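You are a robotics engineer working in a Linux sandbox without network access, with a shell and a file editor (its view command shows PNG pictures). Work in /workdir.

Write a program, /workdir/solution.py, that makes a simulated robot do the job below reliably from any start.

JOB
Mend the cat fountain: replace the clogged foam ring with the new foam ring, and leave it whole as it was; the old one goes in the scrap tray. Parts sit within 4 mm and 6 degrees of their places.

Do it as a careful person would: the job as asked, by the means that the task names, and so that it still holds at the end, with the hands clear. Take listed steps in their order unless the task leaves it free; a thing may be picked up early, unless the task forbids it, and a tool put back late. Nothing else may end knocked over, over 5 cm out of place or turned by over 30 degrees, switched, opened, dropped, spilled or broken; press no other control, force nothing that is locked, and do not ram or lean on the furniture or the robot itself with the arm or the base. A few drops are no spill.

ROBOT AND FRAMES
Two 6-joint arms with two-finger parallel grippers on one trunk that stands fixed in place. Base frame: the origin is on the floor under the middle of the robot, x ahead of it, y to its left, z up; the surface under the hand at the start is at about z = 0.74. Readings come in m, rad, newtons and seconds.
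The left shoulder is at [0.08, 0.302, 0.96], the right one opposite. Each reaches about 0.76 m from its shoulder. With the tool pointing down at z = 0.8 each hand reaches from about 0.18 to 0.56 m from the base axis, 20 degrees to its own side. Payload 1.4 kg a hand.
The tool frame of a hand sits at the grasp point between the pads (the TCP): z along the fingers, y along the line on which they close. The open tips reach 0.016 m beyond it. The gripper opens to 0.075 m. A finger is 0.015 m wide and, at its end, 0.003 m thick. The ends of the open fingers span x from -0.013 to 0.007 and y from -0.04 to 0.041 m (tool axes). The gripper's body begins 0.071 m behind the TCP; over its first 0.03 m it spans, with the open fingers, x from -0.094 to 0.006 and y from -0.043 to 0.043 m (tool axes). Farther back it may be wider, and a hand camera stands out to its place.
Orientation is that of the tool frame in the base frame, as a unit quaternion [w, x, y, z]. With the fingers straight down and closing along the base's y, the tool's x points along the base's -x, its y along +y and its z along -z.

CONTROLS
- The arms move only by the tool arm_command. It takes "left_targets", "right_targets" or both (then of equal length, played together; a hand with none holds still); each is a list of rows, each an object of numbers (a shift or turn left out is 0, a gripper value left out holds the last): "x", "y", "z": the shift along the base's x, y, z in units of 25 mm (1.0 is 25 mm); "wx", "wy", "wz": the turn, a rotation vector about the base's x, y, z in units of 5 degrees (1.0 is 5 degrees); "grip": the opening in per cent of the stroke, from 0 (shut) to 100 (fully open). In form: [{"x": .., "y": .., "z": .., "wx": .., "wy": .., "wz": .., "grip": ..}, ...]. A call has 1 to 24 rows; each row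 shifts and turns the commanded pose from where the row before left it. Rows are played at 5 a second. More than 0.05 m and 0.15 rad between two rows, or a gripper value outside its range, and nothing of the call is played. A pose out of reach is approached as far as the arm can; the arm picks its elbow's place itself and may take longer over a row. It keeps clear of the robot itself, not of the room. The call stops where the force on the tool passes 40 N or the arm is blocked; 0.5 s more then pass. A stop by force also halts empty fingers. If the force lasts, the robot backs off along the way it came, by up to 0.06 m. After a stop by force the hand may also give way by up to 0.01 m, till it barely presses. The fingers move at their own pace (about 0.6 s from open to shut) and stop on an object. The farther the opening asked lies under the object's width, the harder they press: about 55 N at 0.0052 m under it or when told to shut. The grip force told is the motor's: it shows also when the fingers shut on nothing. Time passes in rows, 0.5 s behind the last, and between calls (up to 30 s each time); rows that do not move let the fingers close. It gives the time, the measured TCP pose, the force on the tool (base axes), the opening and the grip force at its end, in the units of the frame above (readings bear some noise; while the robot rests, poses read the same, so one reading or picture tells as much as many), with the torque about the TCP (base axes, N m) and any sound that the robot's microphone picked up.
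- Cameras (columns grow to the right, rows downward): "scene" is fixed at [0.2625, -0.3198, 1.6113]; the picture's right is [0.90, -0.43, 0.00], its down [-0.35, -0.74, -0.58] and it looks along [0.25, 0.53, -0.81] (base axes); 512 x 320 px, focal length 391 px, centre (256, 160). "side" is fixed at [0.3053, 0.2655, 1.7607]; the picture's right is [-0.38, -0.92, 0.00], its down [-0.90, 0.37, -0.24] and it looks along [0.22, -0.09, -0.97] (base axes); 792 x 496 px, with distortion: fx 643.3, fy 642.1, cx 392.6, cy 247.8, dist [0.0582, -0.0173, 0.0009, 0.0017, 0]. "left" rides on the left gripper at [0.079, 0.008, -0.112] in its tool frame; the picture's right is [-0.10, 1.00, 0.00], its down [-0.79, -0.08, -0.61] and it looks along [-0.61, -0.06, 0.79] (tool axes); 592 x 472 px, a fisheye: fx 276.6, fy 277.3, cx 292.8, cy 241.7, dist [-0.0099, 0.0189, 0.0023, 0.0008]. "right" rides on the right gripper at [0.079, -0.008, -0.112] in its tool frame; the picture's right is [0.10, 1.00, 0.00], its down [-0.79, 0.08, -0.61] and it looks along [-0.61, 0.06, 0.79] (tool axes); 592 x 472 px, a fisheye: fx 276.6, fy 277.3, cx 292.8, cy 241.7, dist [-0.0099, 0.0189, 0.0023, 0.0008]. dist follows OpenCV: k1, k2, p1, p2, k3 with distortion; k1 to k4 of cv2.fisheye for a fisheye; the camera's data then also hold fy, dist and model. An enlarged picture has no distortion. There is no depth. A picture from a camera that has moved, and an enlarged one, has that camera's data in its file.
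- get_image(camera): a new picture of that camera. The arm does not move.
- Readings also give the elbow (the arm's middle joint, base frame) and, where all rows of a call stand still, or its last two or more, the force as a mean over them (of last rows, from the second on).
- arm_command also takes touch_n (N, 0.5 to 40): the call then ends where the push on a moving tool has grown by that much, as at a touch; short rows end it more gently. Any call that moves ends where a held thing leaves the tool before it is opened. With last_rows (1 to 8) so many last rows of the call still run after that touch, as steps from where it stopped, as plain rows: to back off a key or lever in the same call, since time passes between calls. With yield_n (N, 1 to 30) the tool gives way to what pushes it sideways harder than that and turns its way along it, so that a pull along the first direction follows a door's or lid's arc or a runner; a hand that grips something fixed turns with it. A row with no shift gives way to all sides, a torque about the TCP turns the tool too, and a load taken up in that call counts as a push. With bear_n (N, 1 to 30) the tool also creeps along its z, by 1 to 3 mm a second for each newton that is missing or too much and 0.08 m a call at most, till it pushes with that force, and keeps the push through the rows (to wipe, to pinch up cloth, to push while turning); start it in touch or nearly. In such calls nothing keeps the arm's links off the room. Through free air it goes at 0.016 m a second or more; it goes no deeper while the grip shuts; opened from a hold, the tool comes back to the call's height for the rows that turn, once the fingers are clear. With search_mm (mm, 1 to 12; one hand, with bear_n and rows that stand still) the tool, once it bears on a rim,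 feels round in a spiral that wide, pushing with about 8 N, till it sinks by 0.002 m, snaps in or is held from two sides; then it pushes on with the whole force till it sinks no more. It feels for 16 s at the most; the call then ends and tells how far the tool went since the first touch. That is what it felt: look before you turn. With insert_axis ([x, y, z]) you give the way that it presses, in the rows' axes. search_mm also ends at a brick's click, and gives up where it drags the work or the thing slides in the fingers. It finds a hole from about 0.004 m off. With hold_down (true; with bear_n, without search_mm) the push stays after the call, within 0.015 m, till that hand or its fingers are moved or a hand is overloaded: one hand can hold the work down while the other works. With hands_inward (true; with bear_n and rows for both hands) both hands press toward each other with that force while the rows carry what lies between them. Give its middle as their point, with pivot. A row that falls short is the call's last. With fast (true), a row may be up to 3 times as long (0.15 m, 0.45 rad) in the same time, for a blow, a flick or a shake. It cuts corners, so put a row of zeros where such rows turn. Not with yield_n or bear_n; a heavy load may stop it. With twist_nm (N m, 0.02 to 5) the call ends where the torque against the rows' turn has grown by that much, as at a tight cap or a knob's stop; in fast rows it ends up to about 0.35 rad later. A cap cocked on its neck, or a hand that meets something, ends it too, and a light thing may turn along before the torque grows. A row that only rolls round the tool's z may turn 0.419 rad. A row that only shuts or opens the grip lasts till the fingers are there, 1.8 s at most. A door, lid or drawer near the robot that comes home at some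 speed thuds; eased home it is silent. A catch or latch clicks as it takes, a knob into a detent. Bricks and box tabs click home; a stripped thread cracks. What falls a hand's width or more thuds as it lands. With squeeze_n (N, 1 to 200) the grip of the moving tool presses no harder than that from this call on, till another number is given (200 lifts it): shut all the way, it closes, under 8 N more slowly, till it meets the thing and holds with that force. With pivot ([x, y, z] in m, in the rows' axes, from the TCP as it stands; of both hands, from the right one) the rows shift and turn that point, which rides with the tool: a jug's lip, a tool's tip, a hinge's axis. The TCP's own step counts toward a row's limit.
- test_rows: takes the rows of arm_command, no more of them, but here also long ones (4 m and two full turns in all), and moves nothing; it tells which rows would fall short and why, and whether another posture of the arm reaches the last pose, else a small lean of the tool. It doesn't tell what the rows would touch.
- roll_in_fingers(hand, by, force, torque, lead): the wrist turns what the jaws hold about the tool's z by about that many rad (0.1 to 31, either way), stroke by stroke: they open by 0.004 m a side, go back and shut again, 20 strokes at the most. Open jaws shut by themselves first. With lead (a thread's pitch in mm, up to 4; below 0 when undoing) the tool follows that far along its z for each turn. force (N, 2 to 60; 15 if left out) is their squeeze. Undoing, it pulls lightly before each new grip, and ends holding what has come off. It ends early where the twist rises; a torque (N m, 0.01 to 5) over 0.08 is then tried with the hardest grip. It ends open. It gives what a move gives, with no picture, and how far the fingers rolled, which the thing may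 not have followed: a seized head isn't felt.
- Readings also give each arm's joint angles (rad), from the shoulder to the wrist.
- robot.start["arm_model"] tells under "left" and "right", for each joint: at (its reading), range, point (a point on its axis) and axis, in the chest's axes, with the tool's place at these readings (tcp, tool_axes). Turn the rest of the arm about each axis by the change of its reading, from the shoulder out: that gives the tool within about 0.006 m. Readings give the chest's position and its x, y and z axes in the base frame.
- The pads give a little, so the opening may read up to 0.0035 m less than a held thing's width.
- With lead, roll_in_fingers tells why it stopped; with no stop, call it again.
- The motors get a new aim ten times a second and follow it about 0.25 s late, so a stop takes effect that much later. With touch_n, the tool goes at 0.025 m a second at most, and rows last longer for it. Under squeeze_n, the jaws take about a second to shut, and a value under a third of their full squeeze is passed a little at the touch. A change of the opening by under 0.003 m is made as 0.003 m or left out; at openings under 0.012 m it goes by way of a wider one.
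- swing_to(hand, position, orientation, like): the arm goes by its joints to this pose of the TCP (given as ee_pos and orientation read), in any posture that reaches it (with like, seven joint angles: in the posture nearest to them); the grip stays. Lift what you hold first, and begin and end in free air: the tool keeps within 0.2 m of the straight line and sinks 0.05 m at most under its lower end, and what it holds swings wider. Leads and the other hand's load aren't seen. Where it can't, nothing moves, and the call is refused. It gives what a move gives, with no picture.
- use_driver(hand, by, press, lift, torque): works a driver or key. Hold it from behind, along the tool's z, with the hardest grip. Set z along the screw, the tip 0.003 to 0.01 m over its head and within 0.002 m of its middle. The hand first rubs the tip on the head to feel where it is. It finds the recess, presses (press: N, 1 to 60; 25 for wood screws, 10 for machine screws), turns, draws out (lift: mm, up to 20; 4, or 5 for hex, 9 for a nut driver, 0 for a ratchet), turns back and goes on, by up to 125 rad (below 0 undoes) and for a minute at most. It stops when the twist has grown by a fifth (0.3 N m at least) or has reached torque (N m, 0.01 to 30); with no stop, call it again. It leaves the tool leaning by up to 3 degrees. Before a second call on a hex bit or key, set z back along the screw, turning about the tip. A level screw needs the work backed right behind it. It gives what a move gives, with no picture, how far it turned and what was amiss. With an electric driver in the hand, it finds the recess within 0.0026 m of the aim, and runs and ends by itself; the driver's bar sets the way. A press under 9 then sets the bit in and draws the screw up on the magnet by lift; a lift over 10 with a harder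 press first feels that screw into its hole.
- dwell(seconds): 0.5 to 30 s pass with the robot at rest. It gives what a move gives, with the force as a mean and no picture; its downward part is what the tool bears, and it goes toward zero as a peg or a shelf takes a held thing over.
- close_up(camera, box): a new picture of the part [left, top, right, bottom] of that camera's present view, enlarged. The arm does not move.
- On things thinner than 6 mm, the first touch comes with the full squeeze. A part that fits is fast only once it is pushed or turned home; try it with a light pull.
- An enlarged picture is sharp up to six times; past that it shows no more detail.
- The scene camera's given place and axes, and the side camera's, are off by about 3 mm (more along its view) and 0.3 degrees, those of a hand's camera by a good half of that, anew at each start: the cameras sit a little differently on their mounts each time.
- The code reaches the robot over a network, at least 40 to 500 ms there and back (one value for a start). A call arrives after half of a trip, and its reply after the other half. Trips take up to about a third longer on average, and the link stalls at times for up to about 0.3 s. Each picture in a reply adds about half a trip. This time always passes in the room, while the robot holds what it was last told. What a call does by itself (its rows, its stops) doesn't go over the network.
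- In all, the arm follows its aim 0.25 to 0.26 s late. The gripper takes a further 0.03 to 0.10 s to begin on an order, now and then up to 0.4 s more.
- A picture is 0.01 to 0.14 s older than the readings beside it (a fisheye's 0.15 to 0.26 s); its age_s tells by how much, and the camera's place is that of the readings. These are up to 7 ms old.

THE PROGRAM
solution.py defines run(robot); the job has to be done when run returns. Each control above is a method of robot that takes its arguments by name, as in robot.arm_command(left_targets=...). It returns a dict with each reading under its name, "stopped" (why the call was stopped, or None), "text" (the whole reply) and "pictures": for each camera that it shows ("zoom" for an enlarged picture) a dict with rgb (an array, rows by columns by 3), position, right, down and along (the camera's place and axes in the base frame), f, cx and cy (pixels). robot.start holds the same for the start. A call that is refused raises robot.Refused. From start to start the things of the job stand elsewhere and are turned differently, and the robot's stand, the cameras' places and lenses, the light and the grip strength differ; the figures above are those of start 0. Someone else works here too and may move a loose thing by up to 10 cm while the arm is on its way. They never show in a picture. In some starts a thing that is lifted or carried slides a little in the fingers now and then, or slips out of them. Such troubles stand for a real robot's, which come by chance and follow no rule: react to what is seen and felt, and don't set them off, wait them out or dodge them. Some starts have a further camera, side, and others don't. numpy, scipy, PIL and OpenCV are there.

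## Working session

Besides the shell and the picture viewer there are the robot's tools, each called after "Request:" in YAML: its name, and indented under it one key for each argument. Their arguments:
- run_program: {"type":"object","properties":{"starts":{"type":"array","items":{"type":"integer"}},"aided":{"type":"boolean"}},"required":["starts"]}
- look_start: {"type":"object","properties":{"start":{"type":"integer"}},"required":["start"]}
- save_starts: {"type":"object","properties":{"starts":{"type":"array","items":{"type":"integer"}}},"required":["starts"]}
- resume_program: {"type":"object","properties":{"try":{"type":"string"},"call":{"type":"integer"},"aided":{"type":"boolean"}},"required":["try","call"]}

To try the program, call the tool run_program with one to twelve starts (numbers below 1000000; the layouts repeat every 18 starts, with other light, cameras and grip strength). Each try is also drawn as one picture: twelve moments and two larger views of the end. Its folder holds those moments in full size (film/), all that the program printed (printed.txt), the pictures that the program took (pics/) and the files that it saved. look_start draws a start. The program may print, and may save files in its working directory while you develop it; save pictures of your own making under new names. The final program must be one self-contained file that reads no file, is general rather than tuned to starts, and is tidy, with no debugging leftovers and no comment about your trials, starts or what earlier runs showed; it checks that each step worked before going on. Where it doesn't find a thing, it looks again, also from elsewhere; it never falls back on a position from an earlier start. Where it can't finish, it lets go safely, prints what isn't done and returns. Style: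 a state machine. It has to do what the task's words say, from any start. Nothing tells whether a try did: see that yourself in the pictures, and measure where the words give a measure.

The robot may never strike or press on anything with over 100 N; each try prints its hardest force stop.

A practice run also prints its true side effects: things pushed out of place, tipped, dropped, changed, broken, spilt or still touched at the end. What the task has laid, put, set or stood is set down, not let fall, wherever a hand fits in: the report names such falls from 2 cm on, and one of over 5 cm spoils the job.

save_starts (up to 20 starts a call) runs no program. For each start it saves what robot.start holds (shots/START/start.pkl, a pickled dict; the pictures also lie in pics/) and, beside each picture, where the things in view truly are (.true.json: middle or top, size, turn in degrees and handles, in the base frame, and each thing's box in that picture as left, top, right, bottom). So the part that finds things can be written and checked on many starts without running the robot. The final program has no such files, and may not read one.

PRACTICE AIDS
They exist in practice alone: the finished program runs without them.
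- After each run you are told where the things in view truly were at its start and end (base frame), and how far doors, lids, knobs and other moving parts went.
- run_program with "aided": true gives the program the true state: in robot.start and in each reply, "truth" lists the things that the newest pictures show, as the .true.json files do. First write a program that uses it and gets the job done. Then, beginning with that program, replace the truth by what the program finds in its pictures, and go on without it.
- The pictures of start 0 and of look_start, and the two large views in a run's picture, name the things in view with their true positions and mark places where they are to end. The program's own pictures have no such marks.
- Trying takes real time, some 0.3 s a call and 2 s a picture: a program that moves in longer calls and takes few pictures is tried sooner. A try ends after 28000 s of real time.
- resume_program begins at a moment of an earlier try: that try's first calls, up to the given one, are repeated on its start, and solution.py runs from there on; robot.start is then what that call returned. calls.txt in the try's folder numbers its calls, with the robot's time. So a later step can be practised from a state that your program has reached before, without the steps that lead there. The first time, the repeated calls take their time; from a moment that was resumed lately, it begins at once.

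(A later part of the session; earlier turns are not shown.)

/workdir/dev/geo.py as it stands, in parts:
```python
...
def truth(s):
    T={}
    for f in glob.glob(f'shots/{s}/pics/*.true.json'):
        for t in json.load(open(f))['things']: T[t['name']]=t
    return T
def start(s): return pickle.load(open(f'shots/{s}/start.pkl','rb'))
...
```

```bash
cd /workdir && cat dev/xlib.py dev/e6.py dev/e7.py dev/cal2.py dev/geo.py dev/show.py dev/t8.py
```

```text
import pickle
np.set_printoptions(precision=4,suppress=True,linewidth=160)
LOG=[]
def tr(robot,r,name):
    for t in r.get('truth') or []:
        if t['name']==name: return t
def overlay(view,fits,k=1):
    im=cv2.resize(view.rgb[:,:,::-1],None,fx=k,fy=k,interpolation=cv2.INTER_CUBIC).copy()
    for shape,pose in fits:
        for u in outline(view,shape,pose)[1]: cv2.circle(im,tuple(np.round(((u+.5)*k-.5)*8).astype(int)),6,(0,0,255),-1,cv2.LINE_AA,3)
    return im
class X:
    def __init__(s,robot):
        s.link=Link(robot); s.L=Arm(s.link,'left'); s.R=Arm(s.link,'right'); s.cal=Calibration([s.L,s.R],['f','n','p'],.74)
        for a in (s.L,s.R):
            sc,a.mount_error=finger_offset(View(robot.start['pictures'][a.side]),a.read_pose); print('fingers',round(sc,2),a.mount_error)
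    def keep(s,tag,view,arm=None):
        arm=arm or s.L
        LOG.append(dict(tag=tag,rgb=view.rgb,lens=view.lens,cam=view.pose,tool=arm.pose,opening=arm.opening,truth=s.link.readings.get('truth')))
        pickle.dump(LOG,open('log.pkl','wb'))
    def look(s,name,shape,reach=.01,slack=(.01,.01,.005,.02),wide=False,arm=None,tag=''):
        arm=arm or s.L
        exp=frame(position=s.cal.place(name))
        v=arm.wide_view() if wide else arm.close_view(carry(exp,np.vstack([circle(shape.radius,0,12),circle(shape.radius,shape.height,12)])),reach)
        s.keep(tag or name,v,arm)
        fit=locate(v,shape,exp,reach,np.array(slack))
        d,pose=s.cal.update(arm,name,fit)
        if fit.score<.45 or d>3 or tag: print('look',name,round(fit.score,2),fit.points,'d %.1f'%d,pose[:3,3],np.degrees(pose[:2,2]).round(1),np.degrees(arm.errors[:6]).round(1))
        return pose
    def snap(s,tag,centre,r,arm=None):
        arm=arm or s.L
        v=arm.close_view(np.array([centre]),r); s.keep(tag,v,arm); return v
    def show(s,tag,arm=None):
        a=arm or s.L; r=s.link.readings
        print(tag,r['clock'],a.pose[:3,3],a.reading('ft_force'),a.opening,a.reading('gripper_force'),r['stopped'],[l for l in r['text'].split('\n') if 'sound' in l or 'hear' in l])
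    def truth(s,*names):
        r=s.link.call('get_image',camera='side')
        print('   truth',[(t['name'],t['centre'],t['yaw'],t['tilt']) for t in r['truth'] if 'tilt' in t and any(n in t['name'] for n in names)])
        return r
def run(robot):
    x=X(robot); L=x.L; Rr=x.R; cal=x.cal
    F=np.array(tr(robot,robot.start,'cat fountain bowl')['centre'])
    cal.set_place('f',F,.005)
    WHOLE=stack((BOWL,0),(TOP,.062),(DAISY,.082))
    h=bearing(F-L.shoulder); R=attitude(h,np.radians(20)); fw=np.array([np.cos(h),np.sin(h),0])
    x.look('f',WHOLE,.04,(.03,.03,.012,.08),wide=True)
    Rr.move(frame(attitude(0,.5),[.22,-.36,1.0]))
    L.settle(frame(R,cal.place('f')-.03*fw+.17*UP),.002); P=x.look('f',WHOLE)
    RS=attitude(h,np.pi/2-np.radians(24))@turn([0,0,np.pi/2])
    L.move(frame(RS,cal.place('f')-.08*fw+.15*UP)); L.grip(0)
    L.settle(frame(RS,cal.place('f')-.075*fw+.105*UP),.002); P=x.look('f',WHOLE)
    tip=P[:3,3]-.0245*fw+.082*UP
    L.settle(frame(RS,tip-.016*RS[:,2]))
    for o in (.02,.026,.030,.034): L.grip(o)
    x.show('open')
    L.grip(.0); L.move(shifted(L.pose,-.06*RS[:,2]))
    def take(shape,height,squeeze,lift,tag):
        L.move(frame(R,cal.place('f')+.15*UP)); L.grip(.075); x.look('f',shape)
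        L.settle(frame(R,cal.place('f')+(height+.03)*UP),.002); F=x.look('f',shape)[:3,3]
        for dz in (.015,.006,0): L.move(frame(R,F+(height+dz)*UP))
        x.show('at '+tag); x.snap(tag,L.pose[:3,3],.06)
        L.grip(0,squeeze_n=squeeze); x.show('shut'); x.snap(tag,L.pose[:3,3],.06); P=L.pose
        for dz in np.arange(.01,lift+.001,.01):
            L.move(shifted(P,dz*UP),step=.008)
            if tag in('ring','filter'): x.show('up')
            if dz>.015 and tr(robot,x.link.call('get_image',camera='side'),'cat fountain bowl')['centre'][2]>.791:
                x.truth('bowl','ring','filter'); raise SystemExit
        x.snap(tag,L.pose[:3,3]-.03*UP,.09); x.truth('bowl',tag)
    def park(p,height):
        p=np.r_[p,cal.bench]; R2=attitude(bearing(p-L.shoulder),np.radians(20))
        L.move(frame(R,cal.place('f')+.17*UP),frame(R2,p+.17*UP))
        for dz in (.03,.015,.005,-.003): L.move(frame(R2,p+(height+dz)*UP))
        L.grip(.075); L.move(shifted(L.pose,.03*UP),frame(R2,p+.16*UP))
    take(WHOLE,.114,15,.04,'daisy'); park([.585,.39],.03)
    take(stack((BOWL,0),(TOP,.062)),.085,50,.06,'top'); park([.48,.50],.023)
    take(stack((BOWL,0),(FILTER,.036)),.062,40,.09,'filter'); park([.43,.355],.026)
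    for dh,lean,back,up in ((0,20,0,.16),(0,20,.05,.15),(.4,30,.03,.14),(-.4,10,.0,.12),(0,20,0,.08)):
        L.settle(frame(attitude(h+dh,np.radians(lean)),cal.place('f')-back*fw+up*UP),.002); x.snap('pump',cal.place('f')+.04*UP,.1)
    x.snap('pump',cal.place('f')+.03*UP,.045)
    r=x.truth('daisy','bowl','top','filter'); print([t for t in r['truth'] if 'clog' in t['name']])
    take(BOWL,.036,8,.09,'ring')
    L.move(shifted(L.pose,.04*UP)); x.snap('bare',cal.place('f')+.04*UP,.1); x.snap('bare',cal.place('f')+.03*UP,.045)
K=np.array([80,80,80,10,10,10.])
def run(robot):
    x=X(robot); L=x.L; Rr=x.R; cal=x.cal
    def load(a,q0,F0,F1,n=1):
        T,ax,pt=a.chain(q0); J=np.cross(ax,T[:3,3]+.016*T[:3,2]-pt)
        P=[a.chain(q0+J@(F0+(F1-F0)*i/n)/K)[0] for i in range(n+1)]
        return a.play([(b[:3,3]-c[:3,3],rotvec(b[:3,:3]@c[:3,:3].T)) for c,b in zip(P[:-1],P[1:])]),P[-1][:3,3]-T[:3,3]
    F=np.array(tr(robot,robot.start,'cat fountain bowl')['centre'])
    cal.set_place('f',F,.005)
    WHOLE=stack((BOWL,0),(TOP,.062),(DAISY,.082))
    h=bearing(F-L.shoulder); R=attitude(h,np.radians(20)); fw=np.array([np.cos(h),np.sin(h),0])
    Rr.move(frame(attitude(0,.5),[.22,-.36,1.0]))
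    L.settle(frame(R,cal.place('f')-.03*fw+.2*UP),.004); x.look('f',WHOLE,.04,(.03,.03,.012,.08),wide=True)
    L.settle(frame(R,cal.place('f')-.03*fw+.17*UP),.002); P=x.look('f',WHOLE)
    RS=attitude(h,np.pi/2-np.radians(24))@turn([0,0,np.pi/2])
    L.move(frame(RS,cal.place('f')-.08*fw+.15*UP)); L.grip(0)
    L.settle(frame(RS,cal.place('f')-.075*fw+.105*UP),.002); P=x.look('f',WHOLE)
    tip=P[:3,3]-.0245*fw+.082*UP
    L.settle(frame(RS,tip-.016*RS[:,2]))
    P=x.look('f',WHOLE); line=''
    for o in (.02,.026,.029,.032,.035,.038,.041,.044,.047):
        L.grip(o); t=carry(L.pose,[0,0,.016])-P[:3,3]; line+=' %.0f:(%.1f %.1f)'%(1e3*L.opening,-1e3*t@fw,1e3*t[2])
        if o>.025: x.snap('pry',P[:3,3]+.09*UP,.04)
        if 'pop' in x.link.readings['text']: line+=' POP'; break
    print(line)
    L.grip(.0); L.move(shifted(L.pose,-.06*RS[:,2]))
    r=x.link.call('get_image',camera='scene'); print([(t['centre'],t['yaw'],t['tilt']) for t in r['truth'] if 'daisy' in t['name']], 'reach',norm((F-L.shoulder)[:2]))
    R=attitude(h,np.radians(12))
    L.move(frame(R,cal.place('f')+.17*UP)); L.grip(.026); x.look('f',WHOLE)
    L.settle(frame(R,cal.place('f')+.13*UP-.016*R[:,2]),.002); F=x.look('f',WHOLE)[:3,3]
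    for z in (.122,.116,.112): L.move(frame(R,F+z*UP-.016*R[:,2]))
    x.snap('press',F+.1*UP,.05); x.show('on'); q0=L.joints
    for i in range(20):
        s,lead=load(L,q0,-2*i*UP,-2*(i+1)*UP,2)
        if s or 'heard' in x.link.readings['text'] : x.show('press %d lead %.3f'%(2*i+2,norm(lead)))
        if s or 'heard' in x.link.readings['text']: break
    x.snap('press',F+.1*UP,.05)
    if not s: load(L,q0,-2*(i+1)*UP,0*UP,8)
    L.move(shifted(L.pose,.04*UP))
    r=x.link.call('get_image',camera='scene'); print([(t['centre'],t['yaw'],t['tilt']) for t in r['truth'] if 'daisy' in t['name']])
import sys,pickle,glob
exec(''.join(open(f).read() for f in sorted(glob.glob('src/[a-d]_*.py'))))
exec(open('dev/xlib.py').read())
def grid(ims,n=3,out='pics/a.png',k=1):
    h=max(i.shape[0] for i in ims); w=max(i.shape[1] for i in ims)
    ims=[cv2.copyMakeBorder(i,0,h-i.shape[0],0,w-i.shape[1],0) for i in ims]
    while len(ims)%n: ims.append(0*ims[0])
    im=np.vstack([np.hstack(ims[i:i+n]) for i in range(0,len(ims),n)])
    cv2.imwrite(out,cv2.resize(im,None,fx=k,fy=k,interpolation=cv2.INTER_AREA))
def mkview(l):
    v=View(dict(l['lens'],rgb=l['rgb'])); v.pose=l['cam'].copy()
    if l.get('tool') is not None: v.screens.append(gripper_screen(l['tool'],l['opening']))
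    v.log=l; return v
def load(run,*tags): return [mkview(l) for l in pickle.load(open(glob.glob(f'runs/{run:03d}_*')[0]+'/log.pkl' if isinstance(run,int) else run+'/log.pkl','rb')) if l['tag'] in tags]
def pieces(v,shape,pose,spacing=3):
    out=[]
    for j,c in enumerate(shape.circles): out.append((j,outline(v,Shape((c,),(),shape.solids),pose,spacing)))
    for j,w in enumerate(shape.walls):
        try: out.append((100+j,outline(v,Shape((),(w,),shape.solids),pose,spacing)))
        except ValueError: pass
    out=[(j,o) for j,o in out if len(o[0])]
    return np.concatenate([[j]*len(o[0]) for j,o in out]),*[np.vstack([o[k] for j,o in out]) for k in range(3)]
def bundle(build,par,free,views,poses,widths=(4,3,2,2)):
    for Wd in widths:
        N=len(views); K=len(free); M=build(par); rows=[]
        for i,v in enumerate(views):
            P=poses[i]; I,W,uv,n=pieces(v,M,P); d,q=v.nearest_edges(uv,n,Wd); c=P[:3,3]
            J=np.zeros((len(W),K+5*N)); S=lambda D:((v.project(W+1e-5*D)-uv)*n).sum(1)/1e-5
            J[:,K+5*i:K+5*i+5]=np.stack([S(m) for m in (*np.eye(3),np.cross([1,0,0],W-c),np.cross([0,1,0],W-c))],1)
            rad=unit(carry(inverse(P),W)*[1,1,0])@P[:3,:3].T
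            for k,name in enumerate(free):
                p2=dict(par); p2[name]+=1e-5; M2=build(p2); D=np.zeros_like(W)
                for j,(a,b) in enumerate(zip(M.circles,M2.circles)): D[I==j]=(b[0]-a[0])*rad[I==j]+(b[1]-a[1])*P[:3,2]
                for j,(a,b) in enumerate(zip(M.walls,M2.walls)): D[I==100+j]=(b[0]-a[0])*rad[I==100+j]
                J[:,k]=S(D/1e-5)
            rows.append((J,d,q,I))
        J=np.vstack([r[0] for r in rows]); d,q,I=(np.concatenate([r[k] for r in rows]) for k in (1,2,3)); x=np.zeros(J.shape[1])
        for c in (Wd/2,Wd/3,Wd/4):
            w=q**2/(1+((d-J@x)/c)**2)**2
            x=np.linalg.solve(J.T@(w[:,None]*J)+np.diag([.003**-2]*K+([.02**-2]*3+[.1**-2]*2)*N),J.T@(w*d))
        for k,name in enumerate(free): par[name]+=x[k]
        for i in range(N):
            y=x[K+5*i:K+5*i+5]; poses[i]=shifted(about(poses[i][:3,3],turn([y[3],y[4],0]))@poses[i],y[:3])
    print({k:round(float(par[k]),4) for k in par})
    print(' '.join('%d:q%.2f/%.2f'%(j,np.mean(q[I==j]*(abs(d[I==j])<1.2)),np.median(d[I==j])) for j in np.unique(I)))
def bundle2(build,par,free,views,poses,widths=(4,3,2,2)):
    for Wd in widths:
        N=len(views); K=len(free); M=build(par); rows=[]
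        for i,v in enumerate(views):
            P=poses[i]; W,uv,n=outline(v,M,P,3); d,q=v.nearest_edges(uv,n,Wd); c=P[:3,3]
            J=np.zeros((len(W),K+6*N)); S=lambda D:((v.project(W+1e-5*D)-uv)*n).sum(1)/1e-5
            J[:,K+6*i:K+6*i+6]=np.stack([S(m) for m in (*np.eye(3),*(np.cross(a,W-c) for a in np.eye(3)))],1)
            for k,name in enumerate(free):
                p2=dict(par); p2[name]+=1e-9; J[:,k]=S((outline(v,build(p2),P,3)[0]-W)/1e-9)
            rows.append((J,d,q))
        J=np.vstack([r[0] for r in rows]); d,q=(np.concatenate([r[k] for r in rows]) for k in (1,2)); x=np.zeros(J.shape[1])
        for c in (Wd/2,Wd/3,Wd/4):
            w=q**2/(1+((d-J@x)/c)**2)**2
            x=np.linalg.solve(J.T@(w[:,None]*J)+np.diag([.002**-2]*K+([.02**-2]*3+[.1**-2]*3)*N),J.T@(w*d))
        for k,name in enumerate(free): par[name]+=x[k]
        for i in range(N):
            y=x[K+6*i:K+6*i+6]; poses[i]=shifted(about(poses[i][:3,3],turn(y[3:]))@poses[i],y[:3])
    print({k:round(float(par[k]),4) for k in par},[round(float(np.mean(r[2]*np.exp(-.5*r[1]**2))),2) for r in rows])
import numpy as np, cv2, json, pickle, glob
from scipy.spatial.transform import Rotation as Rot
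def camR(c): 
    R=np.array([c['right'],c['down'],c['along']],float).T
    u,_,vt=np.linalg.svd(R); return u@vt
def proj_c(c,P):
    P=np.atleast_2d(P)
    f=c['f']; fy=c.get('fy',f); m=c.get('model')
    if m=='fisheye':
        r=np.hypot(P[:,0],P[:,1]); th=np.arctan2(r,P[:,2]); k=c['dist']; t2=th*th
        d=th*(1+t2*(k[0]+t2*(k[1]+t2*(k[2]+t2*k[3]))))/np.maximum(r,1e-12)
        x,y=P[:,0]*d,P[:,1]*d
    else:
        x,y=P[:,0]/P[:,2],P[:,1]/P[:,2]
        if m=='radial':
            k1,k2,p1,p2,k3=c['dist']; r2=x*x+y*y; g=1+r2*(k1+r2*(k2+r2*k3))
            x,y=x*g+2*p1*x*y+p2*(r2+2*x*x), y*g+p1*(r2+2*y*y)+2*p2*x*y
    return np.c_[c['cx']+f*x,c['cy']+fy*y]
def proj(c,P): return proj_c(c,(np.atleast_2d(P)-np.array(c['position']))@camR(c))
def truth(s):
    T={}
    for f in glob.glob(f'shots/{s}/pics/*.true.json'):
        for t in json.load(open(f))['things']: T[t['name']]=t
    return T
def start(s): return pickle.load(open(f'shots/{s}/start.pkl','rb'))
def circ(c,r,z,n=90):
    a=np.linspace(0,2*np.pi,n); return np.c_[c[0]+r*np.cos(a),c[1]+r*np.sin(a),np.full(n,z)]
def draw(im,uv,col,k=1):
    cv2.polylines(im,[np.round(((uv+.5)*k-.5)*16).astype(np.int32)],False,col,1,cv2.LINE_AA,4)
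import sys,pickle; sys.path.insert(0,'dev')
from calib import grid
L=pickle.load(open(sys.argv[1]+'/log.pkl','rb'))
ims=[l['rgb'][:,:,::-1] for l in L if l['tag'] in sys.argv[2].split(',')]
if len(sys.argv)>5: ims=[ims[int(i)] for i in sys.argv[5].split(',')]
grid(ims,int(sys.argv[3]),k=float(sys.argv[4]))
exec(open('dev/cal2.py').read())
from geo import start,truth
def topdown(v,z=.74,res=.004):
    X,Y=np.meshgrid(np.arange(.95,.1,-res),np.arange(.95,-.45,-res),indexing='ij')
    P=np.c_[X.ravel(),Y.ravel(),np.full(X.size,z)]; uv=v.project(P).reshape(*X.shape,2)
    return sample(v.rgb,uv)
ims=[]
for s in range(18):
    S=start(s); T=truth(s); P=S['pictures']
    a=topdown(View(P['scene']))
    if 'side' in P:
        b=topdown(View(P['side'])); a=np.where(b.sum(2,keepdims=True)>0,b,a) if False else np.where(a.sum(2,keepdims=True)>0,a,b)
    a=np.ascontiguousarray(a[:,:,::-1]); px=lambda p:(int((.95-p[1])/.004),int((.95-p[0])/.004))
    for c,col in (((.06,.3),(0,255,0)),((.06,-.3),(0,255,255))): cv2.circle(a,px(c),int(.6/.004),col,1)
    for n,t in T.items():
        if n in('cat fountain bowl','new foam ring'): cv2.circle(a,px(t['centre']),int(t['size'][0]/2/.004),(0,0,255),1)
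    cv2.putText(a,str(s)+(' side' if 'side' in P else ''),(5,15),0,.5,(0,0,255),2); ims.append(a)
grid(ims,4,k=1.25)
```

View /workdir/start0/pics/000_scene.png

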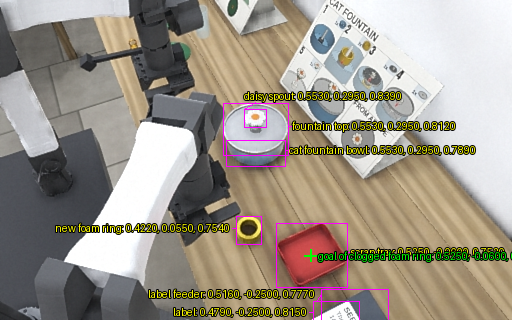

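View /workdir/start0/pics/000_left.png

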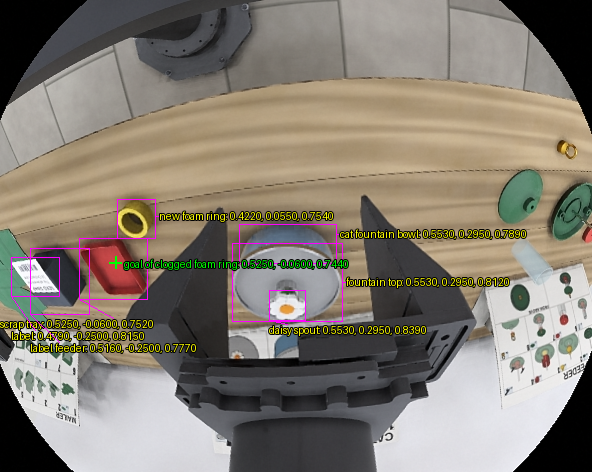

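```bash
cd /workdir && python3 - <<'E'
import sys; sys.path.insert(0,'dev')
from geo import *
np.set_printoptions(precision=3,suppress=True,linewidth=170)
for s in range(18):
    S=start(s);T=truth(s)
    g=lambda n,k='centre':np.array(T[n].get(k) or T[n].get('top'))[:2] if n in T else None
    print(s,'side' in S['pictures'],np.array(S['left_ee_pos']),np.array(S['right_ee_pos']),'F',g('cat fountain bowl'),'N',g('new foam ring'),'T',g('scrap tray'),T['scrap tray'].get('yaw'),T['daisy spout'].get('yaw'))
print(S.keys()); print(S['arm_model']['left'])
E
head -c 1500 runs/012_*/calls.txt | head -20
```

```text
0 True [0.312 0.329 0.994] [0.271 0.02  0.994] F [0.553 0.295] N [0.422 0.055] T [ 0.525 -0.06 ] -90.0 -77.0
1 True [0.296 0.355 1.025] [0.272 0.002 0.995] F [0.511 0.243] N [0.325 0.233] T [0.404 0.019] -177.0 -127.0
==> runs/012_start0/calls.txt <==
1 3.4 s arm_command
2 5.7 s arm_command
3 5.7 s get_image
4 7.1 s arm_command
5 7.9 s arm_command
6 7.9 s close_up
7 12.6 s arm_command
8 13.8 s arm_command
9 14.8 s arm_command
10 15.6 s arm_command
11 15.7 s close_up
12 17.2 s arm_command
13 18.0 s arm_command
14 18.1 s close_up
15 19.6 s arm_command
16 20.6 s arm_command
17 20.6 s close_up
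18 21.5 s arm_command
19 21.6 s close_upTraceback (most recent call last):
  File "<stdin>", line 7, in <module>
KeyError: 'scrap tray'
```

```bash
cd /workdir && python3 - <<'E'
import sys; sys.path.insert(0,'dev')
from geo import *
np.set_printoptions(precision=3,suppress=True,linewidth=170)
for s in range(18):
    S=start(s);T=truth(s)
    g=lambda n,k='centre':np.array(T[n].get(k) or T[n].get('top'))[:2] if n in T else None
    print(s,'side' in S['pictures'],np.array(S['left_ee_pos']),np.array(S['right_ee_pos']),'F',g('cat fountain bowl'),'N',g('new foam ring'),'T',g('scrap tray'),g('scrap'),T.get('scrap tray',{}).get('yaw'))
print(S.keys()); print(S['arm_model']['left']); print(T['daisy spout']);print(S['text'][:1500])
E
```

```text
0 True [0.312 0.329 0.994] [0.271 0.02  0.994] F [0.553 0.295] N [0.422 0.055] T [ 0.525 -0.06 ] [ 0.525 -0.06 ] -90.0
1 True [0.296 0.355 1.025] [0.272 0.002 0.995] F [0.511 0.243] N [0.325 0.233] T [0.404 0.019] [0.404 0.019] -177.0
2 True [0.281 0.368 1.027] [ 0.395 -0.3    0.884] F [0.39  0.286] N [0.588 0.2  ] T None [ 0.525 -0.01 ] None
3 True [0.292 0.163 1.031] [ 0.265 -0.067  0.994] F [0.432 0.141] N [ 0.553 -0.089] T None [ 0.696 -0.025] None
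4 True [0.303 0.253 0.994] [0.274 0.002 0.995] F [0.544 0.243] N [ 0.44  -0.009] T [0.625 0.033] [0.625 0.033] 92.0
5 True [0.264 0.292 0.994] [ 0.274 -0.001  0.995] F [0.447 0.286] N [ 0.338 -0.045] T [ 0.463 -0.03 ] [ 0.463 -0.03 ] 88.0
6 True [0.16  0.541 1.032] [ 0.398 -0.299  0.884] F [0.48  0.386] N [0.39  0.134] T None [ 0.475 -0.01 ] None
7 True [0.193 0.525 0.994] [0.282 0.026 0.994] F [0.562 0.282] N [ 0.444 -0.021] T [ 0.575 -0.01 ] [ 0.575 -0.01 ] -90.0
8 True [0.311 0.245 0.994] [ 0.269 -0.05   0.994] F [0.489 0.157] N [ 0.504 -0.068] T None [ 0.696 -0.025] None
9 True [0.295 0.312 0.993] [ 0.269 -0.044  0.995] F [0.553 0.237] N [ 0.388 -0.01 ] T [ 0.525 -0.01 ] [ 0.525 -0.01 ] -90.0
10 True [0.304 0.251 1.03 ] [ 0.262 -0.078  0.995] F [0.537 0.163] N [ 0.431 -0.03 ] T [ 0.525 -0.16 ] [ 0.525 -0.16 ] -90.0
11 True [0.246 0.116 1.028] [ 0.267 -0.058  0.994] F [0.536 0.091] N [ 0.374 -0.009] T [ 0.575 -0.11 ] [ 0.575 -0.11 ] -90.0
12 True [0.288 0.273 0.994] [ 0.268 -0.056  0.994] F [0.469 0.206] N [ 0.399 -0.014] T None [ 0.696 -0.025] None
13 True [0.3   0.147 0.995] [ 0.26  -0.085  0.994] F [0.432 0.09 ] N [ 0.543 -0.111] T None [ 0.696 -0.025] None
14 True [0.328 0.223 0.994] [ 0.27  -0.036  0.995] F [0.541 0.165] N [ 0.481 -0.014] T [ 0.575 -0.16 ] [ 0.575 -0.16 ] -90.0
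15 True [0.25  0.305 0.994] [ 0.395 -0.302  0.884] F [0.547 0.368] N [0.486 0.129] T None [ 0.625 -0.01 ] None
16 True [0.276 0.334 0.994] [ 0.396 -0.303  0.884] F [0.506 0.28 ] N [0.308 0.217] T None [ 0.475 -0.01 ] None
17 True [0.227 0.497 0.994] [ 0.268 -0.043  0.995] F [0.551 0.154] N [ 0.337 -0.013] T [ 0.497 -0.097] [ 0.497 -0.097] -109.0
dict_keys(['stopped', 'text', 'clock', 'left_ee_pos', 'left_orientation', 'left_ft_force', 'left_moment', 'left_opening', 'left_gripper_force', 'left_joint angles', 'left_elbow', 'right_ee_pos', 'right_orientation', 'right_ft_force', 'right_moment', 'right_opening', 'right_gripper_force', 'right_joint angles', 'right_elbow', 'chest position', 'chest axes', 'pictures', 'arm_model'])
{'at': [-0.74508, 0.06004, 0.0, 1.71025, 1.36485, 1.58319, -0.73845], 'range': [[-2.58309, 3.01942], [-1.53589, 2.05949], [0.0, 0.0], [0.03491, 3.05433], [-1.53589, 1.53589], [0.03491, 3.10669], [-2.05949, 2.05949]], 'point': [[0.06, 0.3, -0.0409], [0.0747, 0.3135, 0.0], [0.0747, 0.3135, 0.0], [0.0864, 0.3243, 0.2635], [0.2716, 0.4952, 0.2738], [0.301, 0.5223, 0.2], [0.2718, 0.496, 0.1645]], 'axis': [[0.0, 0.0, -1.0], [-0.678, 0.735, 0.0], [0.0, 0.0, 0.0], [-0.678, 0.735, 0.0], [-0.678, 0.735, 0.0], [0.735, 0.678, 0.0064], [0.0036, -0.0134, 0.9999]], 'slides': [False, False, False, False, False, False, False], 'tcp': [0.2274, 0.4975, 0.0337], 'tool_axes': [[-1.0, -0.0067, 0.0035], [-0.0067, 0.9999, 0.0134], [-0.0036, 0.0134, -0.9999]]}
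{'name': 'daisy spout', 'centre': [0.551, 0.154, 0.839], 'size': [0.057, 0.057, 0.033], 'yaw': -42.0, 'tilt': 0, 'foot_top_z': [0.822, 0.855], 'box': [124, 335, 153, 358]}
clock: 0.0
left_ee_pos: [0.2273, 0.4975, 0.9936]
left_orientation: [-0.002, -0.003, 1.0, 0.007]
left_ft_force: [0.2, 1.0, -0.3]
left_moment: [0.03, 0.01, 0.04]
left_opening: 0.0752
left_gripper_force: 0.1
left_joint angles: [-0.745, 0.059, 0.0, 1.71, 1.365, 1.583, -0.738]
left_elbow: [0.0858, 0.324, 1.224]
right_ee_pos: [0.2684, -0.0434, 0.9949]
right_orientation: [-0.002, -0.001, 1.0, 0.005]
right_ft_force: [-0.5, -0.8, 0.7]
right_moment: [0.0, 0.01, 0.03]
right_opening: 0.0752
right_gripper_force: 0.1
right_joint angles: [0.789, 0.34, 0.0, 1.367, 1.429, 1.56, 0.787]
right_elbow: [0.1358, -0.223, 1.2091]
chest position: [-0.0001, -0.0002, 0.9597]
chest axes: [[1.0, 0.0, 0.0], [0.0, 1.0, 0.0], [0.0, 0.0, 1.0]]
```

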